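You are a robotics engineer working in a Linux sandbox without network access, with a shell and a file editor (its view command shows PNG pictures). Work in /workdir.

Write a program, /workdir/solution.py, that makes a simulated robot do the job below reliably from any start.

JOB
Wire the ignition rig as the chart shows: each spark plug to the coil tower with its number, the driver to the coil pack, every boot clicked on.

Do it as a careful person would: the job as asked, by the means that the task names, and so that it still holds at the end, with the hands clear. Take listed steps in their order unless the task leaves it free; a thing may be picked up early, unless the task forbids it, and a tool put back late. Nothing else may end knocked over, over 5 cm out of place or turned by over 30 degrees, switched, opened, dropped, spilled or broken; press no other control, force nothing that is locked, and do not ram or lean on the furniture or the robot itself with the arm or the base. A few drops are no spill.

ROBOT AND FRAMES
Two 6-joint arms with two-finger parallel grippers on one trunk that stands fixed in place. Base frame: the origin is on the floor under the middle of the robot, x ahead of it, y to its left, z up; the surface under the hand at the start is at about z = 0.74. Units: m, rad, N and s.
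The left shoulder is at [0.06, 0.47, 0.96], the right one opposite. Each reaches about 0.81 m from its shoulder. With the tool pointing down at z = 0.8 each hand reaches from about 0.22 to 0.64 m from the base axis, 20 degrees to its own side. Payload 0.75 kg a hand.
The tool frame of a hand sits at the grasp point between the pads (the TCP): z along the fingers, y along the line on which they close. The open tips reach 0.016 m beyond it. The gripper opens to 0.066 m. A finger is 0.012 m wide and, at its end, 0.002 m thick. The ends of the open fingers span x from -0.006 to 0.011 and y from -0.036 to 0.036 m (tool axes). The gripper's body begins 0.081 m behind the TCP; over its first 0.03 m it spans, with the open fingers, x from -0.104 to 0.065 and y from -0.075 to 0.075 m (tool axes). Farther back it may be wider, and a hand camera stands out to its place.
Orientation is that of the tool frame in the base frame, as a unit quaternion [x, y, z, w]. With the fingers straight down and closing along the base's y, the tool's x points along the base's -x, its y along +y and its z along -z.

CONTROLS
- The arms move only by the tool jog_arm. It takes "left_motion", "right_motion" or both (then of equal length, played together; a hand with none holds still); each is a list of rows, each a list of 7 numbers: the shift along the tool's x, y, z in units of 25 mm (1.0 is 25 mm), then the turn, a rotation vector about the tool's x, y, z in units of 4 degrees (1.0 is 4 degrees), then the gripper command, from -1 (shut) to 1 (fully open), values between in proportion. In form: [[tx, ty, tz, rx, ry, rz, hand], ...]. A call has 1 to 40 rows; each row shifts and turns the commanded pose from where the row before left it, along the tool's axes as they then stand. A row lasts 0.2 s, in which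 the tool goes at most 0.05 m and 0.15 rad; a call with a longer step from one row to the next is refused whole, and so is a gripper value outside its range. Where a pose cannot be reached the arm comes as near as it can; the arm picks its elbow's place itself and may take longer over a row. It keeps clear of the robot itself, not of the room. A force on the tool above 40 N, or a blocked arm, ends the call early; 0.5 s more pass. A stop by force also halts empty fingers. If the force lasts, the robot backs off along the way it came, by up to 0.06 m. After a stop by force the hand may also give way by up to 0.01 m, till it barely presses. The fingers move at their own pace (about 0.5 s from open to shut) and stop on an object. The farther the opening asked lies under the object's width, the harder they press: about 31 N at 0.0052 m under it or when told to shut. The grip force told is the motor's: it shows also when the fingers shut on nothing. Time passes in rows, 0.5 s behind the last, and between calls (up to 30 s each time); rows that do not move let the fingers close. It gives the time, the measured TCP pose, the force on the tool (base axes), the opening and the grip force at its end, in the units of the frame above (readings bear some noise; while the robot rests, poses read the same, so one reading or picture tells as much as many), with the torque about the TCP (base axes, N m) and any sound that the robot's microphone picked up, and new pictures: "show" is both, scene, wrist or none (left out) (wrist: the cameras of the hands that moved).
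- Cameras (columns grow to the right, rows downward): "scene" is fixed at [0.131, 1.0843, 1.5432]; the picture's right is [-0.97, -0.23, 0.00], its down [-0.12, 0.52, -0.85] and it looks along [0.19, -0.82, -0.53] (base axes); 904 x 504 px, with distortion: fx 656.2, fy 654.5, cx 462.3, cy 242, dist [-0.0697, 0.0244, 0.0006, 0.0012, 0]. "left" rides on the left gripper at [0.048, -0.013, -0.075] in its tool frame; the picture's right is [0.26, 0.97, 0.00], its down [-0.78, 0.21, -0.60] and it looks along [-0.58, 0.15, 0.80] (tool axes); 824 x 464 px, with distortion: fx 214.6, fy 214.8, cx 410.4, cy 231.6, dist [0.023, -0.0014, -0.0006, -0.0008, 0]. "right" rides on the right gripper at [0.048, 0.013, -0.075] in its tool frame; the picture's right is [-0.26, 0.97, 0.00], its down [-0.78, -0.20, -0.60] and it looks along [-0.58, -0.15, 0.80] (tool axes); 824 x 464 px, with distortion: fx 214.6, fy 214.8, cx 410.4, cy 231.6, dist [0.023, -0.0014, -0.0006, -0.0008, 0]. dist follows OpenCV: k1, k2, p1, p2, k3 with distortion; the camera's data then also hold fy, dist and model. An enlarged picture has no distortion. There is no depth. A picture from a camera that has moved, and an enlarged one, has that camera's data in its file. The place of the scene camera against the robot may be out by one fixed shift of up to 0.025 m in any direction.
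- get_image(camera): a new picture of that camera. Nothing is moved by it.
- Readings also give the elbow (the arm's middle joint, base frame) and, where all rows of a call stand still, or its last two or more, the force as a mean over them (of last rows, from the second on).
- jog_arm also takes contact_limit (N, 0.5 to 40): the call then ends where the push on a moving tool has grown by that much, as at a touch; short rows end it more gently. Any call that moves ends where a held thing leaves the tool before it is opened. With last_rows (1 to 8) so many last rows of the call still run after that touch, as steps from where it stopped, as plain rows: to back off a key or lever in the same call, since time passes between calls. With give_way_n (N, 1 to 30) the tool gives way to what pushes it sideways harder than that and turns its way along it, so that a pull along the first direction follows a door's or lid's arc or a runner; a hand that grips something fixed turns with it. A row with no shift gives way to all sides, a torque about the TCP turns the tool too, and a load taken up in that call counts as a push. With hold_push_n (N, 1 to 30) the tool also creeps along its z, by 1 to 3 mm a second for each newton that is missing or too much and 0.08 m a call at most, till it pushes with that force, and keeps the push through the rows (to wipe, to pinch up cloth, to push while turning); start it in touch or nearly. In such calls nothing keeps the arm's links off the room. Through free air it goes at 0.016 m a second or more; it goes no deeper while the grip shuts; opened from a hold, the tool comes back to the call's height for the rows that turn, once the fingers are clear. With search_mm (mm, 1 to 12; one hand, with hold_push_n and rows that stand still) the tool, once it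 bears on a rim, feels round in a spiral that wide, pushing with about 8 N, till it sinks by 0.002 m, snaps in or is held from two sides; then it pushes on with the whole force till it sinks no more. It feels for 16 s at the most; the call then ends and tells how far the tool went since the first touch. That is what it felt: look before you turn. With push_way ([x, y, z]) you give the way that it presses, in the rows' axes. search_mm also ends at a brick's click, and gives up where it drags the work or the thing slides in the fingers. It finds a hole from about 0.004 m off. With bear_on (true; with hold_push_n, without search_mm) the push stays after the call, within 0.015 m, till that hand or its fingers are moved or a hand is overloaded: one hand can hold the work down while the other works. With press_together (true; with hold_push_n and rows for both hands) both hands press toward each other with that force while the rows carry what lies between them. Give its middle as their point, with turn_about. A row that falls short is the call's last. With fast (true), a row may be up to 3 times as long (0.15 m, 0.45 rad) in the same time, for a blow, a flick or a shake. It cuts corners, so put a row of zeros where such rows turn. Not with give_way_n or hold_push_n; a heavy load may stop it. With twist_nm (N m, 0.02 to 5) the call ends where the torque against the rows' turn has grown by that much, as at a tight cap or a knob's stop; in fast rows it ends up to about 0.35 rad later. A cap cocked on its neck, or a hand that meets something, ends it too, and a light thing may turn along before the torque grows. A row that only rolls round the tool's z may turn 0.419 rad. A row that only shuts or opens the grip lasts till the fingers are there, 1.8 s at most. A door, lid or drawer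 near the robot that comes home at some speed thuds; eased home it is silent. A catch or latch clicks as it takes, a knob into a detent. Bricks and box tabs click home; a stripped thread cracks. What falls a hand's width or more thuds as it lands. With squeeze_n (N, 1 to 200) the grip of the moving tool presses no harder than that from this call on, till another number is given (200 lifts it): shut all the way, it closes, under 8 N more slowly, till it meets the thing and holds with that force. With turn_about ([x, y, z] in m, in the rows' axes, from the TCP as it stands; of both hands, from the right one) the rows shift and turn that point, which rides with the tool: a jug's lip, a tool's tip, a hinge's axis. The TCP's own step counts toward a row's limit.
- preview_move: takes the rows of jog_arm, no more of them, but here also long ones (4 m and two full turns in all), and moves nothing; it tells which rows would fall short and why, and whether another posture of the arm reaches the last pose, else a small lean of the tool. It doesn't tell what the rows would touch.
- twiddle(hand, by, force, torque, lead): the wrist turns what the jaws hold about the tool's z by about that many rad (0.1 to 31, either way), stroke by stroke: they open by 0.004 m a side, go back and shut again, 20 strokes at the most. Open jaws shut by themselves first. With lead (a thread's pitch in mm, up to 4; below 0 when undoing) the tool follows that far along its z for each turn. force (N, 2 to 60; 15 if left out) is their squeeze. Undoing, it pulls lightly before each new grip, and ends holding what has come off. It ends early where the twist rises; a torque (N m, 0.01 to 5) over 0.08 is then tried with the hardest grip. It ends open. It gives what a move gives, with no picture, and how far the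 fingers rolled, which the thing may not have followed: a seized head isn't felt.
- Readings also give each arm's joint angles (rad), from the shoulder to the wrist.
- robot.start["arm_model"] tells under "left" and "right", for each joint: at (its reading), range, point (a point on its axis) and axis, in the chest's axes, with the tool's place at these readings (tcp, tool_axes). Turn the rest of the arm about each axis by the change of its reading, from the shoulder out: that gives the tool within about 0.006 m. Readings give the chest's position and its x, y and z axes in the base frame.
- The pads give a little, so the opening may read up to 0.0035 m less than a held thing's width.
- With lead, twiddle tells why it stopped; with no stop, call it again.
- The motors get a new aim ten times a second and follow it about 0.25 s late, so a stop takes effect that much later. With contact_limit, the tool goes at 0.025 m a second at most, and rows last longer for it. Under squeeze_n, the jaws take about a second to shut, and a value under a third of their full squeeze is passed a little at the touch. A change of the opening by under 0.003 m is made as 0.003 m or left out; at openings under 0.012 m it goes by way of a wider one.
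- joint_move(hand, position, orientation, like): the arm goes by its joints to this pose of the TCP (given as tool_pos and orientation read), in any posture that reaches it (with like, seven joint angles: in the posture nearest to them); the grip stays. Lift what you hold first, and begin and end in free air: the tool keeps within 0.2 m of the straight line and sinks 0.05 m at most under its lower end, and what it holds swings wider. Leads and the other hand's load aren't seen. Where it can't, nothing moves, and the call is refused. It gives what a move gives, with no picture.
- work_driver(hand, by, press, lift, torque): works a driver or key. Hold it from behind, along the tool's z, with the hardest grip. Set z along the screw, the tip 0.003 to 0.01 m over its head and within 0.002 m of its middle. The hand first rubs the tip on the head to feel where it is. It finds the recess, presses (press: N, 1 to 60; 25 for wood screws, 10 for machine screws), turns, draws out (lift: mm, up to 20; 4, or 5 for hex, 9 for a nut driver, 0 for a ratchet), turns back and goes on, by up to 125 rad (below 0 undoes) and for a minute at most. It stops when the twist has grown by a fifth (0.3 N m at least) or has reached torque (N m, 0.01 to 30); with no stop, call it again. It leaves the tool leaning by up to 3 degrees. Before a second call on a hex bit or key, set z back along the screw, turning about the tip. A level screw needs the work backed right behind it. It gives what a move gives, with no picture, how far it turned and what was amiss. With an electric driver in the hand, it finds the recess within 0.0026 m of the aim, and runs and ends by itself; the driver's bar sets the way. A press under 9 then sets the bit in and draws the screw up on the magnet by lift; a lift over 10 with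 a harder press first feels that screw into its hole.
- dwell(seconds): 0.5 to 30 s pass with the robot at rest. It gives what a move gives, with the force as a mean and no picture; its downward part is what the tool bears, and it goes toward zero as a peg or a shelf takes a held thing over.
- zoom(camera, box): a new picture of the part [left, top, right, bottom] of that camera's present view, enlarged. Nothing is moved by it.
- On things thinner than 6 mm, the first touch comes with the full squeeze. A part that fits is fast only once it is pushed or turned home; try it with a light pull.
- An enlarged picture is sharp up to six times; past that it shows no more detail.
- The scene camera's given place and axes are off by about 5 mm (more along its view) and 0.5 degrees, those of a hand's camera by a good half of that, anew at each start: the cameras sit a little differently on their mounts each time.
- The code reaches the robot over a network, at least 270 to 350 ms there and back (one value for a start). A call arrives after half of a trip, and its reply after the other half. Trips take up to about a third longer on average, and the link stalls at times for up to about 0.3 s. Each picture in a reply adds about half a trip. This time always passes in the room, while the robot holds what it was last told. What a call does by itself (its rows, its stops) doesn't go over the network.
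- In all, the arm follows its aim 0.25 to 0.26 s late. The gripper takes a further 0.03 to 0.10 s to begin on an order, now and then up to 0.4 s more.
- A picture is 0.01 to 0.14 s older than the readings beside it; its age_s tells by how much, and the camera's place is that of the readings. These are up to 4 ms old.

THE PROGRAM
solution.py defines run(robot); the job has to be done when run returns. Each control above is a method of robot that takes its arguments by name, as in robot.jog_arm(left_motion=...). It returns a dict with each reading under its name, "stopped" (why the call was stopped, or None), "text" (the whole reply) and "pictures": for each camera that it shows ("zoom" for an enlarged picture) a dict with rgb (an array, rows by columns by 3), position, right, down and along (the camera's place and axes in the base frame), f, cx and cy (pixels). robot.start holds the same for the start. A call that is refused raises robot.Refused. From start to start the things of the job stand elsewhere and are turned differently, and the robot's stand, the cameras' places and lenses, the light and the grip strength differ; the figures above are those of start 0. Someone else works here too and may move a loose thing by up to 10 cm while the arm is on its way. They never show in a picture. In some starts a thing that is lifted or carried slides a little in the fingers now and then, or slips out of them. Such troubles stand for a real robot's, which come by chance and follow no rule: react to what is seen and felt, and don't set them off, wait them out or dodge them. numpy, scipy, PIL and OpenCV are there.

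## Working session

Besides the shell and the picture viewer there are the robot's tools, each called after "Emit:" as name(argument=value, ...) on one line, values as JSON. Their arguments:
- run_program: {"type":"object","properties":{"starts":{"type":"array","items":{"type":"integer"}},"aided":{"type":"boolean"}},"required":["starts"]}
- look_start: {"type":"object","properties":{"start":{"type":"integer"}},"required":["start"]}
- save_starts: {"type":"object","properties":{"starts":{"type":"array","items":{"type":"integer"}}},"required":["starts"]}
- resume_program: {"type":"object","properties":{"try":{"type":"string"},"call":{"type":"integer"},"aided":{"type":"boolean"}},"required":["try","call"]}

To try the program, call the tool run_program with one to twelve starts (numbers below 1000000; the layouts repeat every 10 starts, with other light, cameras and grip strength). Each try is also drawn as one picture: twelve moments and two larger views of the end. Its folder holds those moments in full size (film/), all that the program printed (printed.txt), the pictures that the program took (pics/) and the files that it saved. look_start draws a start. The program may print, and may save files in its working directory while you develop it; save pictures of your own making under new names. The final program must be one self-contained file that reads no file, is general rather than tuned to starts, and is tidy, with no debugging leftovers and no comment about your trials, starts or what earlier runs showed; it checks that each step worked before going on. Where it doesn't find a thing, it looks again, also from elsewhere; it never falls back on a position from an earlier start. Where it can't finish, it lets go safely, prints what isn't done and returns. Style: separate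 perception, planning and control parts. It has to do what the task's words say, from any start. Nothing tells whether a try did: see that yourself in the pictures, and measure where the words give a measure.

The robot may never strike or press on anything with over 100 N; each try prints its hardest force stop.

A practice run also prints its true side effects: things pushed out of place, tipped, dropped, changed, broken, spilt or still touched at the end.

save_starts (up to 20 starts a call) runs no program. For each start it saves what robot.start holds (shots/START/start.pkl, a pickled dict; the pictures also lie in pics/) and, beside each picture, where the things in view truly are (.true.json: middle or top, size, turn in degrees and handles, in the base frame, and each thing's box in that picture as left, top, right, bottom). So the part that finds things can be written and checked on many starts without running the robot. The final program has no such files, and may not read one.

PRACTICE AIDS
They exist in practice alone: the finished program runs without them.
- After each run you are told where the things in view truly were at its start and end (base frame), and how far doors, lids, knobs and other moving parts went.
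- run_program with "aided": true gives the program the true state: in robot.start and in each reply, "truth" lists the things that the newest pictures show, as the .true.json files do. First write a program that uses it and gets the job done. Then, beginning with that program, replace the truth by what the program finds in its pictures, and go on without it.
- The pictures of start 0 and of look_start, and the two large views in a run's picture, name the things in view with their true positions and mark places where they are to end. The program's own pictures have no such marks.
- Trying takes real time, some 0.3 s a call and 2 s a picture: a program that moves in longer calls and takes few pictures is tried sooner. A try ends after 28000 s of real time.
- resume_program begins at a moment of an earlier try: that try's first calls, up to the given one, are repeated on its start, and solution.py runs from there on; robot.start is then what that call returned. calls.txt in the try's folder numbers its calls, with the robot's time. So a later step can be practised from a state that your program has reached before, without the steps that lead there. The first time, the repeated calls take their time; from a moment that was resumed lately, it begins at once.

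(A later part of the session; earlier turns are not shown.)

```bash
cd /workdir && cat src/g_planning.py src/m_arm.py
```

```text
# ======================================================================================
# Planning
# ======================================================================================
# reach is a function that gives an arm's joint angles for a tool frame, or None.

FULL_OPENING, FINGER_TIP = 0.066, 0.0153
DOWN = np.diag([-1.0, 1.0, -1.0])
FINGER = np.array([(-0.073, -0.022, 0.022, 0.028),  # tool z, least x, most x, thickness
                   (-0.045, -0.028, 0.029, 0.027),
                   (0.0, -0.010, 0.014, 0.010),
                   (FINGER_TIP, -0.0035, 0.007, 0.002)])
HAND_BOXES = [((-0.02, -0.075, -0.097), (0.02, 0.075, -0.073)),    # rail
              ((0.02, -0.026, -0.092), (0.066, 0.026, -0.068)),    # camera
              ((-0.118, -0.026, -0.14), (-0.03, 0.026, -0.095))]   # bracket


def leaning(pitch, yaw=0.0, roll=0.0):
    """The tool's axes when it points ahead by pitch and to the left by roll (degrees)."""
    return Rotation.from_euler("ZXY", [yaw, roll, -pitch], degrees=True).as_matrix() @ DOWN


def resting(side, height=0.15):
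    return Frame(DOWN, (-0.16, 0.36 * side, height))


def around_post(post):
    """Points of the rig that a picture must hold to show where a post is."""
    return TIPS[post] + [(0, -0.07, 0), (0, 0.07, 0), (0.05, 0, 0.04), (0.03, 0, BENCH_Z)]


def finger_section(z):
    return [np.interp(z, FINGER[:, 0], column) for column in FINGER[:, 1:].T]


@functools.cache
def hand_points(opening):
    """Points all over the hand, in the tool's frame."""
    points = []
    for z in np.linspace(FINGER[0, 0], FINGER_TIP, 16):
        low, high, thick = finger_section(z)
        points += [(x, side * (opening / 2 + out), z)
                   for x in np.linspace(low, high, 6) for out in (0, thick / 2, thick) for side in (1, -1)]
    for low, high in HAND_BOXES:
        points += itertools.product(*[np.linspace(a, b, int((b - a) / 0.014) + 2) for a, b in zip(low, high)])
    return np.array(points)


def rig_clearance(points, filled):
    """The least distance of any point from the rig and the boots on the filled posts."""
    boxes = norm(np.maximum(RIG_BOXES[:, 0] - points[:, None], points[:, None] - RIG_BOXES[:, 1]).clip(0))
    x, off_axis = points[:, :1], norm(points[:, None, 1:] - TIPS[:, 1:])
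    fat, full = 0.003 * (np.arange(len(TIPS)) >= COIL_IN), np.isin(np.arange(len(TIPS)), list(filled))
    rods = [(np.where(full, -0.05, 0.0), np.where(full, 0.009, 0.005) + fat), (STEM_LENGTH, 0.010 + fat)]
    return min(boxes.min(), *(np.hypot((start - x).clip(0), (off_axis - radius).clip(0)).min()
                              for start, radius in rods))


def strain(q):
    """How poorly a posture lends itself to fine work."""
    if q is None:
        return np.inf
    return 3 * max(1.5 - q[2], 0) ** 2 + 10 * max(0.7 - q[4], 0) ** 2 + 20 * max(abs(q[5]) - 2.7, 0) ** 2


@dataclass(frozen=True)
class Grip:
    """A way of taking a boot; angles in degrees."""
    pitch: float
    roll: float
    turn: float = 0.0
    behind_mouth: float = BARREL_MIDDLE
    aside: float = 0.0

    def opening(self, kind):
        slant = np.radians(self.turn)
        across = kind.boot_radius if self.behind_mouth < BOOT_LENGTH else kind.wire_radius + 0.002
        return round(2 * across / abs(np.cos(slant)) + 0.012 * abs(np.tan(slant)) + 0.007, 4)

    def bite(self, kind):
        """How far the fingers get past the boot's axis without going below its underside."""
        roll = np.radians(self.roll)
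        room = kind.boot_radius - 0.0005 - (self.opening(kind) / 2 + 0.001) * abs(np.sin(roll))
        return min(room / np.cos(roll), 0.008)

    def frame(self, boot, back=0.0):
        """The tool's frame in this grip, or drawn back from it on the way in."""
        axes, bite = leaning(self.pitch), self.bite(boot.kind) if boot.post is None else 0.008
        lowest = min((axes @ (x, 0, FINGER_TIP))[2] for x in FINGER[-1, 1:3])
        depth = (lowest + bite) / axes[2, 2]
        slant = Rotation.from_euler("ZX", [self.turn, self.roll], degrees=True).as_matrix()
        return (boot.frame() @ Frame(slant, -self.behind_mouth * X) @ Frame(axes, (0, self.aside, back))
                @ Frame(p=-depth * Z))

    def pinch(self, boot, wires):
        """From 0 to 1: how far another wire would get under or between the fingers."""
        x, y, z = self.frame(boot).inv()(wires).T
        low, high, _ = finger_section(z)
        inside = np.min([x - low + 0.002, high + 0.002 - x, FINGER_TIP + 0.0035 - z,
                         self.opening(boot.kind) / 2 + 0.002 - np.abs(y)], axis=0)
        return float(np.clip(inside.max(initial=0) / 0.003, 0, 1))


SEATING_GRIPS = [Grip(pitch, roll) for pitch in (30, 24, 35) for roll in (0, 8, -8, 15, -15, 22, -22, 32, -32)]
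SHIFTING_GRIPS = [Grip(pitch, roll, way + slant, behind)
                  for pitch in (0, 18, -18, 35, -35) for roll in (0, 12, -12, 24, -24) for way in (0, 180)
                  for slant, behind in ((0, BARREL_MIDDLE), (25, 0.022), (-25, 0.022), (0, 0.028),
                                        (0, 0.056), (45, 0.062), (-45, 0.062))]


def choose_grip(reach, boot, grips, filled, wires=np.zeros((0, 3)), failed=()):
    """The best of these grips with its cost; the grip is None if none will do."""
    best, least = None, np.inf
    for grip in grips:
        bite = grip.bite(boot.kind) if boot.post is None else 0.008
        cost = ((0.008 - bite) / 0.005) ** 2 + abs(grip.pitch - grips[0].pitch) / 40 + abs(grip.roll) / 100
        cost += abs(np.sin(np.radians(grip.turn))) + 30 * abs(grip.behind_mouth - BARREL_MIDDLE)
        cost += 0.8 * sum((grip.roll, grip.turn) == (other.roll, other.turn) for other in failed)
        if bite < 0.003 or cost >= least:
            continue
        frames = [grip.frame(boot, back) for back in (0.0, 0.03)]
        cost += 0.6 * max(strain(reach(frame)) for frame in frames)
        if cost >= least:
            continue
        hand = hand_points(grip.opening(boot.kind))
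        for along, aside in itertools.product((0, -0.004, 0.006), (0, 0.002, -0.002)) if len(wires) else [(0, 0)]:
            fine = replace(grip, behind_mouth=grip.behind_mouth + along, aside=aside)
            total = cost + 40 * abs(along) + 100 * abs(aside) + 3 * fine.pinch(boot, wires)
            if total < least:
                room = min(rig_clearance(fine.frame(boot, back)(hand), filled) for back in (0.0, 0.015, 0.03))
                total += 2 * max(1 - room / 0.010, 0) ** 2
                if room > 0.002 and total < least:
                    best, least = fine, total
    return best, least


def fit_to_seat(held):
    """Whether a boot (in the tool's axes) lies so in the fingers that it can be pushed on."""
    behind_mouth = held.mouth[0] / min(held.axis[0], -1e-3)
    depth = held.mouth[2] - behind_mouth * held.axis[2]
    return (15 < np.degrees(np.arcsin(held.axis[2])) < 43 and abs(held.axis[1]) < 0.25
            and 0.0075 < behind_mouth < 0.031 and depth < 0.0175)


def holding_frame(held, mouth, yaw=0.0, roll=0.0, dip=0.0):
    """The tool frame that holds a boot's mouth at this place, level unless it dips."""
    turn = Rotation.from_euler("ZXY", [yaw, roll, dip], degrees=True).as_matrix()
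    return Frame(turn, mouth) @ held.frame(-Z).inv()


def carrying_frame(reach, held, mouth, yaw):
    """The easiest tool frame that holds a boot's mouth at this place, about level."""
    ways = [(holding_frame(held, mouth, yaw, roll, dip), (roll / 40) ** 2 + (dip / 30) ** 2)
            for roll in range(-40, 41, 10) for dip in (0, 10, 20)]
    return min(ways, key=lambda way: strain(reach(way[0])) + way[1])[0]


def seating_roll(reach, held, post, filled):
    """The roll about a post at which the arm pushes a boot on best."""
    def cost(roll):
        frames = [holding_frame(held, TIPS[post] + x * X, 0, roll) for x in (-0.03, SEAT_DEPTH + 0.005)]
        room = rig_clearance(frames[1](hand_points(0.034)), set(filled) - {post})
        return max(strain(reach(frame)) for frame in frames) + (roll / 60) ** 2 + 5 * max(1 - room / 0.005, 0)
    return min(range(-40, 41, 5), key=cost)


def distance_to_segment(points, start, end):
    share = np.clip((points - start) @ (end - start) / max(norm(end - start) ** 2, 1e-9), 0, 1)
    return norm(points - start - np.multiply.outer(share, end - start))


def places_to_lay(boot, wish, bench, anchor=None):
    """Places on the bench for a boot, the clearest near the wish first, within its wire's length."""
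    level, places = BENCH_Z + boot.kind.boot_radius, []
    pivot = boot.middle - 0.25 * boot.axis if anchor is None else anchor - 0.12 * X
    others = np.array([b.middle for b in bench.free() if norm(b.middle - boot.middle) > 0.02]).reshape(-1, 3)
    for shift in itertools.product(np.arange(-0.12, 0.121, 0.015), repeat=2):
        middle = np.r_[wish[:2] + shift, level]
        if not (BENCH_FRONT + 0.04 < middle[0] < -0.045 and abs(middle[1]) < 0.54):
            continue
        if anchor is not None and norm(middle - anchor) > boot.kind.wire_length - 0.03:
            continue
        axis = unit((middle - pivot) * (1, 1, 0))
        room = bench.clutter.query(middle + np.outer((-0.015, 0, 0.015), axis))[0].min()
        swept = distance_to_segment(others, middle - 0.25 * axis, middle).min(initial=1.0)
        cost = norm(shift) / 0.06 + 4 * max(1 - room / 0.035, 0) + 2 * max(1 - swept / 0.04, 0)
        places.append((cost, Boot(boot.kind, middle + BARREL_MIDDLE * axis, axis)))
    return [place for _, place in sorted(places, key=lambda pair: pair[0])]


def side_of(boot):
    """1 for a boot that is the left hand's to take, -1 for the right hand's."""
    return 1 if boot.middle[1] + 0.15 * boot.axis[1] > 0.03 else -1


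def room_beside_loop(boot, pair):
    """How far the hand that takes a boot stays outside the loop of a lead on these posts."""
    side = side_of(boot)
    needed = np.interp(boot.middle[0], (-0.17, -0.10, -0.03), (0.05, 0.11, 0.13))
    return side * boot.middle[1] - max(side * POST_Y[list(pair)]) - needed


def next_boots(boots):
    """The boots to begin a lead with, those first that later loops would be in the way of."""
    surplus = sum(map(side_of, boots))
    order = sorted(boots, key=lambda boot: room_beside_loop(boot, (PLUGS[2], TOWERS[2])))
    if surplus:  # an end is hidden: the outermost boot opposite draws it out
        outermost = max(boots, key=lambda boot: np.sign(surplus) * boot.middle[1])
        order.sort(key=lambda boot: boot is not outermost)
    return order


def next_pair(pairs, boots):
    """The pair of posts whose loop hinders the boots that are left the least."""
    def hindrance(pair):
        covered = sum(min(max(0.02 - room_beside_loop(boot, pair), 0), 0.12) for boot in boots)
        return covered + 0.02 * np.ptp(POST_Y[list(pair)]) + 0.05 * POST_Y[pair[0]]
    return min(pairs, key=hindrance)


def displacements(before, after):
    """Pairwise distances between two lists of boots, a turn counting as some way too."""
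    return np.array([[np.hypot(norm(a.middle - b.middle), 0.03 * norm(a.axis - b.axis)) for a in after]
                     for b in before]).reshape(len(before), len(after))


def follower(before, after, pulled, pull, stretched):
    """The boot that followed when its lead's other end was pulled; None if that is unclear."""
    ways, moved = displacements(before, after), np.full(len(after), 0.7 * pull)
    rows, columns = linear_sum_assignment(np.minimum(ways, 0.08))
    moved[columns] = np.where(ways[rows, columns] < 0.08, ways[rows, columns], 0.7 * pull)
    slack = np.array([pulled.kind.span - norm(boot.mouth - pulled.mouth) for boot in after])
    cost = ((moved - pull) / (0.3 * pull)) ** 2 + np.minimum(slack / 0.015, 2.5) ** 2
    order = np.argsort(cost)
    if not len(order) or moved[order[0]] < 0.3 * pull or not -0.03 < slack[order[0]] < (0.25 if stretched else 0.035):
        return None
    rivals = [index for index in order[1:] if moved[index] > 0.3 * pull]
    return None if rivals and cost[rivals[0]] < cost[order[0]] + 3 else after[order[0]]


def newcomer(known, boots, last_seen, anchor):
    """Of these boots, the one that is none of the known ones and hangs on the anchor."""
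    def cost(boot):
        ways = np.minimum(displacements(known, [other for other in boots if other is not boot]), 0.15)
        return ways[linear_sum_assignment(ways)].sum() + 0.3 * norm(boot.middle - last_seen)
    return min((boot for boot in boots if norm(boot.mouth - anchor) < boot.kind.span), key=cost, default=None)


# ======================================================================================
# Control: arms and cameras
# ======================================================================================


class StepFailed(Exception):
    """A step did not work out; the message says which."""


class Link:
    """Passes calls on to the robot and counts the clicks that it hears."""

    def __init__(self, robot):
        self.robot, self.start, self.clicks = robot, robot.start, 0

    def call(self, control, **arguments):
        try:
            reply = getattr(self.robot, control)(**arguments)
        except self.robot.Refused as refusal:
            raise StepFailed(f"{control} was refused: {refusal}") from refusal
        self.clicks += any(sound in str(reply.get("heard")) for sound in ("snap", "click"))
        return reply


class Arm:
    """One arm's state in the rig's frame, and its motor aims, which allow for joint friction."""

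    STIFFNESS = np.array([190.0, 110.0, 380.0, 48.0, 50.0, 10.0])  # N m per rad

    def __init__(self, link, hand, calibration):
        self.link, self.hand, self.side, self.calibration = link, hand, SIDE[hand], calibration
        self.kinematics = calibration.kinematics[hand]
        self.lag_rising = np.array([0.003, 0.012, 0.010, 0.004, 0.004, 0.004])
        self.lag_falling = -np.array([0.003, 0.024, 0.012, 0.004, 0.004, 0.004])
        self.opening, self.held = FULL_OPENING, None
        self.take(link.start)
        self.aim, self.trim = self.q.copy(), np.zeros(6)

    def take(self, reply):
        """Take over the readings of a reply."""
        q = np.array(reply[self.hand + "_joint angles"], float)[Kinematics.MOVING]
        tool, jacobian = self.kinematics.jacobian(q)
        weighted = jacobian.T * np.repeat([50.0, 0.5], 3)
        miss = tool.to(read_tool(reply, self.hand))
        self.q = q + np.linalg.solve(weighted @ jacobian + np.eye(6), weighted @ miss)
        self.width = reply[self.hand + "_grip_width"]
        self.force = self.calibration.rig.R.T @ reply[self.hand + "_wrist_force"]

    def tool_at(self, q):
        """The tool's true frame, trimmed by the latest close look at the rig."""
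        return self.calibration.tool(self.hand, q).moved(self.trim[:3], self.trim[3:])

    @property
    def tool(self):
        return self.tool_at(self.q)

    @property
    def carried(self):
        """The held boot in the rig's frame."""
        return self.held.seen_from(self.tool.inv())

    def solve(self, tool):
        """Joint readings of an easy posture for a true tool frame, or None."""
        q = self.calibration.joints(self.hand, tool.moved(-self.trim[:3], -self.trim[3:]))
        return q if q is not None and self.kinematics.is_easy(q) else None

    def nearest(self, tool):
        """This tool frame, drawn in toward the shoulder till the arm reaches it."""
        shoulder = self.calibration.rig.inv()(self.kinematics.points[1])
        inward = unit((shoulder - tool.p) * (1, 1, 0))
        near = (tool.moved(inward * shift) for shift in np.arange(0, 0.25, 0.01))
        return next((frame for frame in near if self.solve(frame) is not None), tool)

    def path_to(self, goals, step):
        """Joint readings that take the tool along straight lines through the goals."""
        path, start = [self.q], self.tool
        for goal in goals:
            first, last = path[-1], self.solve(goal)
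            if last is None:
                raise StepFailed(f"the {self.hand} arm does not reach")
            count = int(max(norm(goal.p - start.p), np.abs(last - first).max() / 4) / step) + 1
            for share in np.arange(1, count + 1) / count:
                rough = first + share * (last - first)
                q = self.solve(Frame(self.tool_at(rough).R, start.p + share * (goal.p - start.p)))
                path.append(rough if q is None else q)
            start = goal

    def aims_along(self, path):
        """Aims that lead a joint path by what each joint trails in its direction."""
        lag, aims = self.aim - self.q, []
        for change, q in zip(np.diff(path, axis=0), path[1:]):
            lag = np.where(change > 6e-4, self.lag_rising, np.where(change < -6e-4, self.lag_falling, lag))
            aims.append(q + lag)
        return aims

    def learn_lag(self, change):
        most = np.array([0.007, 0.036, 0.018, 0.009, 0.009, 0.009])
        lag = np.clip(self.aim - self.q, -most, most)
        share = np.where(np.abs(change) > 0.004, 0.7, 0.4)
        self.lag_rising += (change > 6e-4) * share * (lag - self.lag_rising)
        self.lag_falling += (change < -6e-4) * share * (lag - self.lag_falling)

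    def row_aims(self, aims):
        """The present aim and these, with so many between that each step fits a row."""
        steps = [self.aim]
        for aim in aims:
            way = self.kinematics.forward(steps[-1]).to(self.kinematics.forward(aim))
            count = int(max(norm(way[:3]) / 0.042, norm(way[3:]) / 0.13, np.abs(aim - steps[-1]).max() / 0.2))
            steps += list(np.linspace(steps[-1], aim, count + 2)[1:])
        return np.array(steps)

    def rows(self, steps, count, rest):
        """Rows for jog_arm: these steps spread over count rows, then rest rows standing still."""
        times = np.r_[np.linspace(0, len(steps) - 1, count + 1), [len(steps)] * rest]
        joints = np.column_stack([np.interp(times, np.arange(len(steps)), joint) for joint in steps.T])
        frames = [self.kinematics.forward(q) for q in joints]
        moves = [before.inv() @ after for before, after in zip(frames, frames[1:])]
        grip = 2 * self.opening / FULL_OPENING - 1
        return [np.r_[move.p / 0.025, np.degrees(rotvec(move.R)) / 4, grip].tolist() for move in moves]

    def move(self, *goals, step=0.03, rest=0):
        move_together({self: goals}, step, rest)

    def settle(self, goal, within=0.001, tries=4):
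        """Correct what is left after a move."""
        for _ in range(tries):
            if norm(goal.p - self.tool.p) < within:
                break
            self.move(goal, step=0.005)

    def give_per_newton(self, way):
        """How far each joint must be aimed ahead to push with one newton along this way."""
        return (self.calibration.rig.R @ way) @ self.kinematics.jacobian(self.q)[1][:3] / self.STIFFNESS

    def relax(self):
        """Stop pushing."""
        send({self: [self.q + (self.lag_rising + self.lag_falling) / 2]})

    def set_opening(self, opening):
        self.opening = opening
        send({self: []}, rest=3)


def send(aims, rest=0):
    """Command arms through lists of joint aims; gives why they stopped, or None."""
    steps = {arm: arm.row_aims(aims[arm]) for arm in aims}
    count = max(map(len, steps.values())) - 1
    rows = {arm.hand + "_motion": arm.rows(steps[arm], count, rest) for arm in aims}
    for first in range(0, count + rest, 40):
        reply = next(iter(aims)).link.call("jog_arm", **{name: rows[name][first:first + 40] for name in rows})
        for arm in aims:
            arm.take(reply)
            arm.aim = arm.q.copy() if reply["stopped"] else steps[arm][-1]
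        if reply["stopped"]:
            return reply["stopped"]
    return None


def move_together(goals, step=0.03, rest=0):
    """Move each arm through its list of tool frames."""
    paths = {arm: arm.path_to(goals[arm], step) for arm in goals}
    stopped = send({arm: arm.aims_along(paths[arm]) for arm in paths}, rest)
    if stopped:
        raise StepFailed(f"a move was cut short: {stopped}")
    for arm, path in paths.items():
        arm.learn_lag(path[-1] - path[-2])


class Cameras:
    """Takes pictures whose frames are given in the rig's frame."""

    def __init__(self, link, calibration, arms):
        self.link, self.calibration, self.arms = link, calibration, arms
        self.lenses, self.labels = link.start["pictures"], Labels()

    def frame(self, name):
        if name == "scene":
            return self.calibration.camera(name, None)
        return self.arms[name].tool @ self.calibration.mount(name)

    def look(self, name, points, margin=0.0):
        """An enlarged picture that just holds these points."""
        lens = self.lenses[name]
        size = np.array(lens["rgb"].shape[1::-1], float)
        local = self.frame(name).inv()(np.atleast_2d(points))
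        flat = local[:, :2] / np.maximum(local[:, 2:], 0.02)
        square = np.minimum(np.sum(flat ** 2, axis=1, keepdims=True), 5.0)
        k1, k2 = lens["dist"][:2] if lens.get("dist") is not None else (0.0, 0.0)
        pixels = (lens["cx"], lens["cy"]) + lens["f"] * flat * (1 + k1 * square + k2 * square ** 2)
        border = margin * lens["f"] / np.maximum(local[:, 2:], 0.02)
        low, high = (pixels - border).min(axis=0).clip(0, size), (pixels + border).max(axis=0).clip(0, size)
        half = size / 2 * np.clip(((high - low) / size).max(), 1 / 6, 1)
        middle = np.clip((low + high) / 2, half, size - half)
        box = np.rint(np.r_[middle - half, middle + half]).astype(int).tolist()
        view = View(self.link.call("zoom", camera=name, box=box)["pictures"]["zoom"])
        if name in self.arms:
            arm = self.arms[name]
            q = arm.kinematics.inverse(view.frame @ self.calibration.mounts[name].inv(), arm.q)
            arm.q = arm.q if q is None else q
        view.frame = self.frame(name)
        return view

    def sight_rig(self, name, points, margin=0.02):
        """Look at a part of the rig and set the camera's frame right by it; the view or None."""
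        view, arm = self.look(name, points, margin), self.arms.get(name)
        seen = self.calibration.sight(name, arm.q if arm else None, Colours(view))
        if seen is None:
            return None
        view.frame = seen
        self.labels.collect(view)
        if arm:
            arm.trim = self.calibration.tool(name, arm.q).to(seen @ self.calibration.mount(name).inv())
        return view
```

```bash
cd /workdir && cat src/n_looking.py src/o_handling.py
```

```text
# ======================================================================================
# Control: looking round
# ======================================================================================

START_BENCH_Z = 0.74


def find_rig(link, calibration, arms, cameras):
    """Find the rig roughly, with the scene camera or else with a hand's."""
    for x, y, z in ((0.34, 0.58, 0.92), (0.36, 0.25, 1.12), (0.30, 0.45, 1.05), (0.42, 0.15, 1.05)):
        calibration.begin(Frame())
        move_together({arm: [Frame(DOWN, (0.36, 0.35 * arm.side, 1.02)), Frame(DOWN, (x, y * arm.side, z))]
                       for arm in arms.values()})
        for name in ("scene", "left"):
            rough = rough_rig_frame(View(link.call("get_image", camera=name)["pictures"][name]), START_BENCH_Z)
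            if rough is not None:
                calibration.begin(rough)
                if cameras.sight_rig(name, TIPS, 0.06) is not None:
                    return
    raise StepFailed("the rig was not found")


def calibrate(arm, cameras):
    """Sight the rig from several sides till the hand is where it is reckoned to be."""
    side, middle = arm.side, 0.01 + 0.12 * arm.side
    stations = [((-0.07, 0.0, 0.22), (0, 0, 0)), ((-0.06, -0.06, 0.12), (30, 0, -20)),
                ((-0.06, 0.12, 0.12), (20, -35, 0)), ((-0.03, 0.06, 0.14), (0, 70, 0)),
                ((-0.05, 0.10, 0.09), (28, 0, 0))]
    arm.move(resting(side, 0.22))
    for turn, ((x, y, z), (pitch, yaw, roll)) in enumerate(stations * 3):
        place = np.array([x, middle + y * side, z]) + turn // len(stations) * np.array([-0.01, 0.03 * side, 0.02])
        arm.move(arm.nearest(Frame(leaning(pitch, yaw * side, roll * side), place)), rest=1)
        span = (place[2] + 0.04) * Y
        view = cameras.sight_rig(arm.hand, place[1] * Y + [span, -span, (0.05, 0, 0.04), (0.03, 0, BENCH_Z)])
        close, arm.trim = view is not None and norm(arm.trim[:3]) < 0.002, np.zeros(6)
        if close and turn >= len(stations) - 1 and arm.calibration.sightings_by(arm.hand) >= 5:
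            return arm.move(resting(side))
    raise StepFailed(f"the {arm.hand} hand's camera did not make out the rig")


def read_numbers(arms, cameras):
    """Which tower belongs to which plug."""
    for height in (0.07, 0.10, 0.05):
        pairs = cameras.labels.tower_of_plug()
        if pairs:
            return pairs
        if not cameras.labels.missing():
            cameras.labels = Labels()
        for arm, posts in ((arms["left"], PLUGS), (arms["right"], TOWERS)):
            for post in posts:
                if post in cameras.labels.missing():
                    station = Frame(leaning(30, 0, -20 * arm.side), TIPS[post] + (-0.03, 0.02 * arm.side, height))
                    arm.move(arm.nearest(station), rest=1)
                    cameras.sight_rig(arm.hand, around_post(post))
            arm.trim = np.zeros(6)
            arm.move(resting(arm.side))
    raise StepFailed("the numbers on the rig were not read")


def survey(arms, cameras, shift=0.0):
    """All boots that these arms see from above, each on its side of the bench."""
    to_rig, boots, clutter = cameras.calibration.rig.inv(), [], []
    for arm in arms:
        arm.opening, arm.trim = FULL_OPENING, np.zeros(6)
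    for pitch, x, strip in ((-3, 0.315, (0.16, 0.47)), (10, 0.385, (0.33, 0.64))):
        move_together({arm: [to_rig @ Frame(leaning(pitch, -15 * arm.side), (x, (0.27 + shift) * arm.side, 1.15))]
                       for arm in arms}, 0.04, rest=1)
        for arm in arms:
            corners = [(x, y * arm.side, START_BENCH_Z) for x in strip for y in (-0.05, 0.58)]
            colours = Colours(cameras.look(arm.hand, to_rig(corners)))
            boots += [placed_from_afar(boot, colours.view.frame.p)
                      for kind in (PLUG_LEAD, DRIVER_LEAD) for boot in find_boots(colours, kind)]
            clutter.append(lead_points(colours))
    return Bench(distinct(boots), np.vstack(clutter))


# ======================================================================================
# Control: taking, laying down and seating a boot
# ======================================================================================

TRAVEL_HEIGHT = 0.075


def rise(arm):
    """Draw the hand up and away from the rig, to where it passes over everything."""
    tool = arm.tool
    if tool.p[2] < TRAVEL_HEIGHT - 0.01:
        back = tool.moved(0.03 * unit(np.cross(np.cross(tool.R[:, 1], Z), tool.R[:, 1])))
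        above = Frame(back.R, (min(back.p[0], back.p[0] / 2 - 0.015), back.p[1], max(back.p[2], TRAVEL_HEIGHT)))
        arm.move(arm.nearest(back), arm.nearest(above), step=0.012)
    arm.trim = np.zeros(6)


def withdraw(arm):
    """Bring an empty hand to its resting place."""
    rise(arm)
    arm.move(resting(arm.side), step=0.04)


def look_at_boot(arm, cameras, boot, margin, within):
    """The boot as the hand's camera now shows it, with the picture."""
    colours = Colours(cameras.look(arm.hand, boot.middle - 0.008 * boot.axis, margin))
    found = [fit_boot(colours, boot, 0.004)]
    if found[0].match < 0.75:
        found += find_boots(colours, boot.kind, boot.middle[2])
    found = [other for other in found if other.match > 0.45
             and norm(other.middle - boot.middle) < within and other.axis @ boot.axis > 0.5]
    if not found:
        raise StepFailed(f"a {boot.kind.name} boot is no longer where it was")
    return max(found, key=lambda other: other.match - 10 * norm(other.middle - boot.middle)), colours


def feel_and_see_held(arm, cameras):
    """Measure how the boot lies in the fingers; whether it is there, held by its barrel alone."""
    kind, best = arm.held.kind, None
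    if not -0.0045 < arm.width - 2 * kind.boot_radius < 0.0015:
        return False
    view = cameras.look(arm.hand, arm.carried.frame()([(0, 0, 0), (-BOOT_LENGTH, 0, 0)]), 0.02)
    view.frame = cameras.calibration.mount(arm.hand)
    colours, frame = Colours(view), arm.held.frame(-Z)
    for slide, tip in sorted(itertools.product((0, 0.007, -0.007, 0.014), (0, 0.2, -0.2, 0.4, -0.4)),
                             key=lambda start: abs(start[0]) + abs(start[1]) / 30):
        axis = frame.R @ rot(Y * tip) @ X
        found = fit_boot(colours, Boot(kind, arm.held.middle + (BARREL_MIDDLE + slide) * axis, axis), 0.004)
        best = found if best is None or found.match > best.match else best
        if best.match > 0.68:
            break
    if best.match < 0.35 or abs(best.middle[1]) > 0.005:
        return False
    arm.held = best
    return True


def require_good_hold(arm, cameras):
    if not (feel_and_see_held(arm, cameras) and fit_to_seat(arm.held)):
        raise StepFailed(f"the boot slipped in the {arm.hand} hand")


def grasp(arm, cameras, boot, grips, filled, failed, within=0.022):
    """Close the hand on a boot with the best of these grips; whether any of them will do."""
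    grip, _ = choose_grip(arm.solve, boot, grips, filled, failed=failed)
    if grip is None:
        return False
    wires = np.zeros((0, 3))
    if boot.post is None:
        rise(arm)
        arm.opening = 0.05
        high = grip.frame(boot, 0.03)
        arm.move(arm.nearest(high.moved(Z * max(TRAVEL_HEIGHT - high.p[2], 0.05))), rest=1)
        boot, colours = look_at_boot(arm, cameras, boot, 0.045 + within, within)
        wires = lead_points(colours, boot)
        wires = wires[norm(wires - boot.middle) < 0.07]
        grip, _ = choose_grip(arm.solve, boot, grips, filled, wires, failed)
        if grip is None:
            return False
        if norm(arm.tool.to(grip.frame(boot))[3:]) > 0.25:
            arm.move(arm.nearest(Frame(grip.frame(boot).R, arm.tool.p)))
    failed.append(grip)
    arm.opening = grip.opening(boot.kind)
    arm.move(grip.frame(boot, 0.03), step=0.015)
    arm.move(grip.frame(boot, 0.019), step=0.004, rest=1)
    boot, _ = look_at_boot(arm, cameras, boot, 0.032, 0.008)
    for back in (0.013, 0.006, 0.0):
        arm.move(grip.frame(boot, back), step=0.003)
    arm.settle(grip.frame(boot), 0.002, tries=1)
    arm.set_opening(0.0)
    arm.held = boot.seen_from(replace(grip, aside=0.0, turn=180 * round(grip.turn / 180)).frame(boot))
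    return True


def let_go(arm):
    arm.relax()
    arm.set_opening(min(max(arm.width, 0.012) + 0.010, FULL_OPENING))
    arm.held = None


def lay_down(arm, places, partner=None):
    """Lay the held boot on the first of these places that the arm reaches, and give that place.

    partner is the arm that holds the lead's other end; it gives way as far as needed.
    """
    hold = arm.carried.frame().inv() @ arm.tool
    for place in places:
        down = (place.frame() @ hold).moved(0.0015 * Z)
        over = down.moved(0.025 * Z)
        if arm.solve(down) is None or arm.solve(over) is None:
            continue
        if partner is not None:
            line = place.mouth - partner.carried.mouth
            short = norm(line) - place.kind.span + 0.02
            if short > 0:
                partner.move(partner.nearest(partner.tool.moved(short * unit(line * (1, 1, 0)))), step=0.015)
        tool = arm.tool
        if tool.p[2] < -0.02:
            clear = tool.moved((0, 0, 0.008)).moved((min(-0.03 - tool.p[0], 0), 0, 0.004))
            arm.move(arm.nearest(tool.moved(0.006 * Z)), arm.nearest(clear), over, step=0.01)
        else:
            rise(arm)
            arm.move(arm.nearest(Frame(over.R, (*over.p[:2], arm.tool.p[2]))), over, step=0.02)
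        arm.move(down, step=0.006)
        let_go(arm)
        rise(arm)
        return place
    raise StepFailed("there is no place to lay a boot down")


def push_home(arm, post, frame_at):
    """Push the held boot along its post, a little harder each time it sticks, till it clicks."""
    clicks, depth, gained, light = arm.link.clicks, arm.carried.mouth[0], 0.001, [0, 3, 4]
    for _ in range(60):
        on_line, ahead = (arm.solve(frame_at(depth + more)) for more in (0.0, 0.001))
        if on_line is None or ahead is None:
            break
        give = arm.give_per_newton(X)
        push = give[light] @ (arm.aim - arm.q)[light] / (give[light] @ give[light])
        if push > (27 if depth > 0.005 else 9) or depth > SEAT_DEPTH + 0.008:
            break
        step = 0.45 * (on_line - arm.q) + (0.5 + 700 * gained) * (ahead - on_line) + 1.2 * give
        if norm(arm.force) > 31:  # the elbow's friction counts toward the robot's force limit
            step[1:3] = arm.give_per_newton(unit(arm.force))[1:3] * (norm(arm.force) - 29)
        if send({arm: [arm.aim + step]}) or arm.link.clicks > clicks:
            break
        gained, depth = np.clip(arm.carried.mouth[0] - depth, 0, 0.0015), arm.carried.mouth[0]
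    depth = arm.carried.mouth[0]
    arm.relax()
    return depth


def line_up(arm, cameras, post, filled):
    """Bring the held boot's mouth over the tip of a post; gives the tool's frame by depth."""
    roll = seating_roll(arm.solve, arm.held, post, filled)
    frame_at = lambda depth, up=0.0: holding_frame(arm.held, TIPS[post] + (depth, 0, up), 0, roll)
    if arm.carried.post == post:
        return frame_at
    if norm(arm.carried.mouth - TIPS[post]) > 0.045:
        rise(arm)
        arm.move(frame_at(-0.035, 0.06), step=0.02)
        require_good_hold(arm, cameras)
    arm.move(frame_at(-0.035), step=0.012)
    for depth in (-0.027, -0.020):
        arm.move(frame_at(depth), step=0.004, rest=1)
    cameras.sight_rig(arm.hand, around_post(post))
    require_good_hold(arm, cameras)
    for depth in (-0.014, -0.009, -0.005, -0.002, 0.001, 0.004):
        arm.move(frame_at(depth), step=0.003)
    return frame_at


def see_post(arm, cameras, post):
    """The boot on a post, from close by; None if there is none."""
    cameras.sight_rig(arm.hand, around_post(post))
    colours = Colours(cameras.look(arm.hand, TIPS[post] - 0.012 * X, 0.034))
    found = [fit_boot(colours, Boot(kind_for(post), TIPS[post] + depth * X, X), 0.004)
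             for depth in (SEAT_DEPTH, 0.009, 0.004)]
    boot = max(found, key=lambda boot: boot.match)
    return boot if boot.match > 0.45 and boot.post == post else None


def is_home(boot):
    return boot is not None and boot.mouth[0] > SEAT_DEPTH - 0.0018


def seat(arm, cameras, post, filled):
    """Click the held boot onto a post, let go of it, and see that it sits."""
    failed = []
    for _ in range(5):
        frame_at, clicks = line_up(arm, cameras, post, filled), arm.link.clicks
        push_home(arm, post, frame_at)
        if arm.link.clicks == clicks:
            seen = feel_and_see_held(arm, cameras)
            if seen and not (arm.carried.post == post and arm.carried.mouth[0] > 0.008):
                arm.move(arm.tool.moved(-0.025 * X), step=0.005)
                continue
        let_go(arm)
        arm.move(arm.tool @ Frame(p=-0.04 * Z), step=0.01, rest=1)
        boot = see_post(arm, cameras, post)
        if boot is None:
            raise StepFailed("a boot did not stay on its post")
        if is_home(boot) and (arm.link.clicks > clicks or failed):
            return
        if not grasp(arm, cameras, boot, SEATING_GRIPS, set(filled) - {post}, failed):
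            break
        require_good_hold(arm, cameras)
    raise StepFailed("a boot did not click on")
```

```bash
cd /workdir && cat src/z_job.py devlog.py devtail.py
```

```text
# ======================================================================================
# Control: the job
# ======================================================================================


class Job:
    """Wires the rig lead by lead, going by what it sees after each step."""

    MOST_SETBACKS = 25

    def __init__(self, robot):
        self.link = Link(robot)
        self.calibration = Calibration(robot.start)
        self.arms = {hand: Arm(self.link, hand, self.calibration) for hand in HANDS}
        self.left, self.right = self.arms.values()
        self.cameras = Cameras(self.link, self.calibration, self.arms)
        self.pairs, self.clicked, self.checked = [], set(), False
        self.bench, self.bystanders, self.last_held = None, [], {}
        self.setbacks, self.troubled = 0, []

    def work(self):
        find_rig(self.link, self.calibration, self.arms, self.cameras)
        for arm in self.arms.values():
            calibrate(arm, self.cameras)
        self.pairs = [*read_numbers(self.arms, self.cameras).items(), (COIL_IN, DRIVER)]
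        upset = False
        while not self.checked:
            try:
                if upset:
                    self.recover()
                upset = False
                self.next_step()
            except StepFailed as failure:
                upset, self.setbacks = True, self.setbacks + 1
                if self.setbacks > self.MOST_SETBACKS:
                    raise
                print(f"Trying again: {failure}.")

    def next_step(self):
        open_pairs = [pair for pair in self.pairs if not self.clicked.intersection(pair)]
        halves = [(post, other) for pair in self.pairs for post, other in (pair, pair[::-1])
                  if other in self.clicked and post not in self.clicked]
        if halves:
            self.finish_lead(*halves[0])
        elif any(plug in PLUGS for plug, _ in open_pairs):
            self.begin_plug_lead([pair for pair in open_pairs if pair[0] in PLUGS])
        elif open_pairs:
            self.begin_driver_lead()
        else:
            self.checked = self.look_round()

    def arm_for(self, post):
        return self.left if post in PLUGS else self.right

    def other(self, arm):
        return self.right if arm is self.left else self.left

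    def look_round(self):
        """Survey the bench with both hands; whether the posts are as they were thought to be."""
        for arm in self.arms.values():
            rise(arm)
        self.bench = survey([self.left, self.right], self.cameras, (0.0, -0.07, 0.07)[self.setbacks % 3])
        doubtful = [post for post in range(len(TIPS))
                    if (not is_home(self.bench.on_post(post)) if post in self.clicked else self.bench.on_post(post))]
        before = set(self.clicked)
        for post in doubtful:
            self.check_post(post)
        return self.clicked == before

    def check_post(self, post):
        """Look at a post from close by, and press on a boot that is not quite home."""
        arm = self.arm_for(post)
        withdraw(self.other(arm))
        station = Frame(leaning(24, 0, -15 * arm.side), TIPS[post] + (-0.02, 0.015 * arm.side, 0.06))
        arm.move(arm.nearest(station.moved(0.05 * Z)), arm.nearest(station), rest=1)
        boot = see_post(arm, self.cameras, post)
        if not (post in self.clicked and is_home(boot)):
            self.clicked.discard(post)
            if boot is not None and grasp(arm, self.cameras, boot, SEATING_GRIPS, self.clicked, []):
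                require_good_hold(arm, self.cameras)
                self.click_on(arm, post)
        withdraw(arm)

    def click_on(self, arm, post):
        seat(arm, self.cameras, post, self.clicked)
        self.clicked.add(post)
        withdraw(arm)

    def take(self, arm, boot, anchor=None):
        """Get a boot into the hand ready for seating, first shifting it if it lies badly."""
        partner = self.other(arm) if self.other(arm).held else None
        failed, within = [], 0.022
        for _ in range(4):
            if grasp(arm, self.cameras, boot, SEATING_GRIPS, self.clicked, failed, within):
                if feel_and_see_held(arm, self.cameras) and fit_to_seat(arm.held):
                    return
            elif not grasp(arm, self.cameras, boot, SHIFTING_GRIPS, self.clicked, failed, within):
                break
            boot, within = arm.carried, 0.035
            if arm.width < 0.003:
                let_go(arm)
                continue
            wish = boot.middle + 0.05 * boot.axis
            wish[0] = np.clip(wish[0], BENCH_FRONT + 0.07, -0.08)
            handy = (place for place in places_to_lay(boot, wish, self.bench, anchor)
                     if choose_grip(arm.solve, place, SEATING_GRIPS[:5], self.clicked)[1] < 1.2)
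            boot, failed = lay_down(arm, handy, partner), []
        raise StepFailed(f"a {boot.kind.name} boot could not be taken")

    def begin_plug_lead(self, pairs):
        """Take both ends of a blue lead, carry them to a pair of posts and seat the plug's."""
        if not (self.left.held or self.right.held):
            if not self.look_round() or self.clear_the_posts():
                return
            boots = next_boots(self.bench.free(PLUG_LEAD))
            if not boots:
                raise StepFailed("no free blue boot was found")
            boot = min(boots, key=lambda b: sum(norm(b.middle - place) < 0.06 for place in self.troubled))
            self.troubled.append(boot.middle)
            self.bystanders = [other for other in boots if other is not boot]
            self.take(self.left if side_of(boot) > 0 else self.right, boot)
        for arm in self.arms.values():
            if not arm.held:
                self.take_other_end(self.other(arm))
        self.troubled = []
        plug, tower = next_pair(pairs, self.bystanders)
        self.carry(plug, tower)
        self.click_on(self.left, plug)

    def take_other_end(self, holder):
        """Pull at the held end of a lead, see which boot follows, and take that one."""
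        arm, side, pull = self.other(holder), holder.side, 0.035
        if holder.carried.mouth[2] > 0.03 or side * holder.carried.axis[1] < 0.5:
            rise(holder)
            for height in (0.06, BENCH_Z + 0.035):
                holder.move(carrying_frame(holder.solve, holder.held, (-0.14, 0.03 + 0.28 * side, height), 85 * side),
                            step=0.015)
        far_side = lambda bench: [boot for boot in bench.free(PLUG_LEAD)
                                  if norm(boot.middle - holder.carried.middle) > 0.25]
        before = far_side(survey([arm], self.cameras))
        for tug in range(4):
            boot = holder.carried
            goal = boot.mouth + pull * unit(boot.axis * (1, 1, 0) + side * Y)
            goal[0], goal[2] = np.clip(goal[0], BENCH_FRONT + 0.04, -0.035), BENCH_Z + 0.025 + 0.015 * tug
            holder.move(holder.nearest(holder.tool.moved(0.006 * Z)),
                        holder.nearest(holder.tool.moved(goal - boot.mouth)), step=0.008)
            bench = survey([arm], self.cameras)
            after = far_side(bench)
            mate = follower(before, after, holder.carried, pull, stretched=tug > 0)
            if mate is not None:
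                self.bystanders = [other for other in self.bystanders if side_of(other) == side]
                self.bystanders += [other for other in after if other is not mate and side_of(other) != side]
                self.bench = bench
                return self.take(arm, mate)
            before = after
        self.put_away(holder)
        raise StepFailed("the other end of a lead was not made out")

    def carry(self, plug, tower):
        """Lift both ends and bring them round before their posts, the right one waiting aside."""
        tops = {}
        for arm in self.arms.values():
            tool = arm.tool
            inward = 0.012 * unit(self.other(arm).tool.p - tool.p)
            back = tool.moved(0.03 * unit(np.cross(np.cross(tool.R[:, 1], Z), tool.R[:, 1])))
            tops[arm] = [arm.nearest(back), arm.nearest(Frame(back.R, (min(back.p[0], back.p[0] / 2 - 0.015),
                                                                       back.p[1], TRAVEL_HEIGHT)).moved(inward))]
        move_together(tops, 0.012)
        middle = (POST_Y[plug] + POST_Y[tower]) / 2
        ends = {self.left: POST_Y[plug] + 0.02, self.right: min(POST_Y[tower], POST_Y[plug] - 0.28)}
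        move_together({arm: [carrying_frame(arm.solve, arm.held, (-0.07, middle + 0.25 * arm.side, 0.10), 50 * arm.side)]
                       for arm in ends}, 0.02)
        move_together({arm: [carrying_frame(arm.solve, arm.held, (-0.045, ends[arm], 0.07), 0)] for arm in ends}, 0.02)

    def finish_lead(self, post, other):
        """Seat the second end of a lead, picking it up first if it is not in the hand."""
        arm = self.arm_for(post)
        if not arm.held:
            if not self.look_round():
                return
            known = self.bystanders if kind_for(post) is PLUG_LEAD else []
            boots = self.bench.free(kind_for(post))
            boot = newcomer(known, boots, self.last_held.get(arm, TIPS[post]), TIPS[other])
            if boot is None or displacements(known, [boot]).min(initial=1.0) < 0.012:
                raise StepFailed("the loose end of a lead was not found")
            withdraw(self.other(arm))
            self.take(arm, boot, TIPS[other])
        self.click_on(arm, post)

    def clear_the_posts(self):
        """Draw the yellow lead aside if it lies on the rig; whether that was needed."""
        boots = self.bench.free(DRIVER_LEAD)
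        if not any(boot.middle[2] > -0.015 and boot.middle[0] > -0.04 for boot in boots):
            return False
        self.draw_driver_lead(min(boots, key=lambda boot: boot.middle[1]), 0.09)
        return True

    def draw_driver_lead(self, boot, way):
        """Draw the yellow lead to the right by one of its boots."""
        if not grasp(self.right, self.cameras, boot, SHIFTING_GRIPS, self.clicked, []):
            raise StepFailed("the yellow lead could not be drawn out")
        wish = np.array([np.clip(boot.middle[0], -0.16, -0.07), max(boot.middle[1] - way, -0.53)])
        lay_down(self.right, places_to_lay(boot, wish, self.bench))

    def begin_driver_lead(self):
        """Draw the yellow lead out from under the blue ones and seat its left end."""
        if not self.look_round():
            return
        boots = sorted(self.bench.free(DRIVER_LEAD), key=lambda boot: boot.middle[1])
        if not boots:
            raise StepFailed("the yellow lead was not found")
        withdraw(self.left)
        if boots[0].middle[1] > -0.47 and boots[0].axis[1] < 0 and (len(boots) < 2 or boots[-1].middle[1] > -0.16):
            return self.draw_driver_lead(boots[0], 0.35)
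        self.take(self.right, boots[-1])
        self.click_on(self.right, COIL_IN if len(boots) > 1 or boots[0].axis[1] > 0 else DRIVER)

    def put_away(self, arm):
        """Lay the held boot down on its hand's side of the bench."""
        boot, partner = arm.carried, self.other(arm) if self.other(arm).held else None
        anchor = next((TIPS[other] for pair in self.pairs for post, other in (pair, pair[::-1])
                       if other in self.clicked and post not in self.clicked), None)
        wish = np.array([np.clip(boot.middle[0], -0.2, -0.1), arm.side * max(arm.side * boot.middle[1], 0.26)])
        outward = Boot(boot.kind, boot.mouth, boot.axis if abs(boot.axis[1]) > 0.7 else arm.side * Y)
        self.last_held[arm] = lay_down(arm, places_to_lay(outward, wish, self.bench, anchor), partner).middle

    def recover(self):
        """After a setback: keep what is held well, lay down what is held badly, and get clear."""
        for arm in self.arms.values():
            arm.relax()
            if arm.held:
                self.last_held[arm] = arm.carried.middle
                well = feel_and_see_held(arm, self.cameras) and fit_to_seat(arm.held)
                if arm.width < 0.003 or arm.carried.post is not None or (not well and arm.tool.p[2] < -0.025):
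                    let_go(arm)
                elif not well or (arm.held.kind is DRIVER_LEAD and not self.clicked & {COIL_IN, DRIVER}):
                    self.put_away(arm)
            if not arm.held:
                withdraw(arm)

    def stand_back(self):
        """Leave nothing in the hands, and the hands clear of the work."""
        for arm in self.arms.values():
            for step in (self.put_away, let_go, withdraw) if arm.held else (withdraw,):
                with contextlib.suppress(StepFailed):
                    step(arm)

    def undone(self):
        names = {COIL_IN: "the coil pack's input", DRIVER: "the driver"}
        names.update({post: f"spark plug {count + 1} from the left" for count, post in enumerate(PLUGS)})
        names.update({post: f"coil tower {count + 1} from the left" for count, post in enumerate(TOWERS)})
        return [names[post] for post in sorted(names) if post not in self.clicked] or ["the final check"]


def run(robot):
    job = Job(robot)
    try:
        job.work()
        print("The rig is wired: all ten boots clicked on and were seen to sit home.")
    except StepFailed as failure:
        print(f"Stopped because {failure}. Not done: {', '.join(job.undone())}.")
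    if job.calibration.sightings:
        job.stand_back()
import pickle as _pk
class _Logged:
    def __init__(s, robot):
        s._r=robot; s.start=robot.start; s.Refused=robot.Refused; s._f=open('log.pkl','wb'); s.n=0; s._put('start',{},robot.start)
    def _put(s,name,kw,r):
        d={k:v for k,v in r.items() if k!='pictures'}
        d['pictures']={c:{k:v for k,v in p.items() if k!='rgb'} for c,p in (r.get('pictures') or {}).items()}
        _pk.dump((s.n,name,kw,d),s._f); s._f.flush()
        if r.get('heard'): _note('HEARD',r['heard'])
    def __getattr__(s,name):
        def call(**kw):
            r=getattr(s._r,name)(**kw); s.n+=1; s._put(name,kw,r); return r
        return call

# ---- dev tracing ----
np.set_printoptions(precision=1,suppress=True,linewidth=250)
_tr=None; _R=None; _depth=[0]
def _s(v):
    if isinstance(v,Boot): return f"<{v.kind.name[0]} {np.round(v.mouth*1e3,1)} {np.round(v.axis*57.3).astype(int)} {v.match:.2f}>"
    if isinstance(v,Arm): return v.hand
    if isinstance(v,Grip): return f"G({v.pitch},{v.roll},{v.turn},{v.behind_mouth*1e3:.0f},{v.aside*1e3:.0f})"
    if isinstance(v,Bench): return ''.join('\n          '+_s(b)+f' {b.post}' for b in sorted(v.boots,key=lambda b:-b.mouth[1]))
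    if isinstance(v,(list,tuple)): return '['+' '.join(_s(x) for x in v)+']' if len(v)<9 else '..'
    if isinstance(v,(bool,np.bool_,int,str,type(None))): return str(v)
    if isinstance(v,float): return f'{v:.4f}'
    return ''
def _note(*a): print(_R.n,' '*_depth[0],*a,file=_tr,flush=True)
def _wrap(holder,name,before=True,after=None):
    f=holder[name] if isinstance(holder,dict) else getattr(holder,name)
    def g(*a,**k):
        if before: _note(name,*[x for x in map(_s,a) if x])
        _depth[0]+=1
        try: r=f(*a,**k)
        except StepFailed as e:
            if not getattr(e,'seen',0): e.seen=1; _note('FAILED',e)
            raise
        finally: _depth[0]-=1
        t=after(r,*a) if after else None
        if t: _note(name,'->',t)
        return r
    holder.__setitem__(name,g) if isinstance(holder,dict) else setattr(holder,name,g)
_g=globals(); _push=[False]
for _n in('lay_down','grasp','see_post','follower','newcomer'): _wrap(_g,_n,True,lambda r,*a:_s(r))
for _n in('survey','look_at_boot','seating_roll','next_pair'): _wrap(_g,_n,False,lambda r,*a:_s(r))
_wrap(_g,'choose_grip',False,lambda r,*a:_s(r) if len(a[2])>5 else None)
_wrap(_g,'seat')
_wrap(_g,'feel_and_see_held',False,lambda r,arm,c:f'{r} {_s(arm.held)} w={arm.width}')
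_wrap(Cameras,'sight_rig',False,lambda r,c,name,*a:f'{r is not None} {c.arms[name].trim*1e3 if name in c.arms else ""} {len(c.calibration.sightings)}')
for _n in('begin_plug_lead','finish_lead','begin_driver_lead','take','take_other_end','carry','recover','put_away','check_post','draw_driver_lead'): _wrap(Job,_n)
_ph=push_home
def push_home(arm,post,frame_at):
    _push[0]=(arm,post,[]); c=arm.link.clicks; r=_ph(arm,post,frame_at); S=np.array(_push[0][2]); _push[0]=False
    _note('PUSH',post,'click' if arm.link.clicks>c else 'NOCLICK',f'steps {len(S)} depth {r*1e3:.1f} push {S[:,0].max():.0f} reading {S[:,1].max():.0f} off {S[:,2].max()*1e3:.1f} q',arm.q); return r
def _sent(r,aims,*a):
    if _push[0]:
        arm,post,S=_push[0]; b=arm.carried; g=arm.give_per_newton(X)[[0,3,4]]; f=g@(arm.aim-arm.q)[[0,3,4]]/(g@g); S.append((f,norm(arm.force),norm((b.mouth-TIPS[post])[1:])))
        return f'~ {(b.mouth-TIPS[post])*1e3} {b.axis[1:]*57.3} {arm.force} {(arm.aim-arm.q)*1e3} {f:.1f} {r}'
    if r: return 'STOP '+r
    for arm in aims:
        if np.abs(arm.aim-arm.q).max()>.06: return f'BIGLAG {arm.hand} {(arm.aim-arm.q)*1e3} {arm.q} {arm.force}'
_wrap(_g,'send',False,_sent)
_lk=Cameras.look
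def _look(self,name,*a,**k):
    v=_lk(self,name,*a,**k); _pk.dump((_R.n,v.frame.R,v.frame.p,*((self.calibration.mount(name).R,self.calibration.mount(name).p) if name in self.arms else (None,None))),_fr); _fr.flush(); return v
Cameras.look=_look
_run=run
def run(robot):
    global _tr,_R,_fr
    _tr=open('trace.txt','w'); _fr=open('frames.pkl','wb'); _R=_Logged(robot); _run(_R)
```

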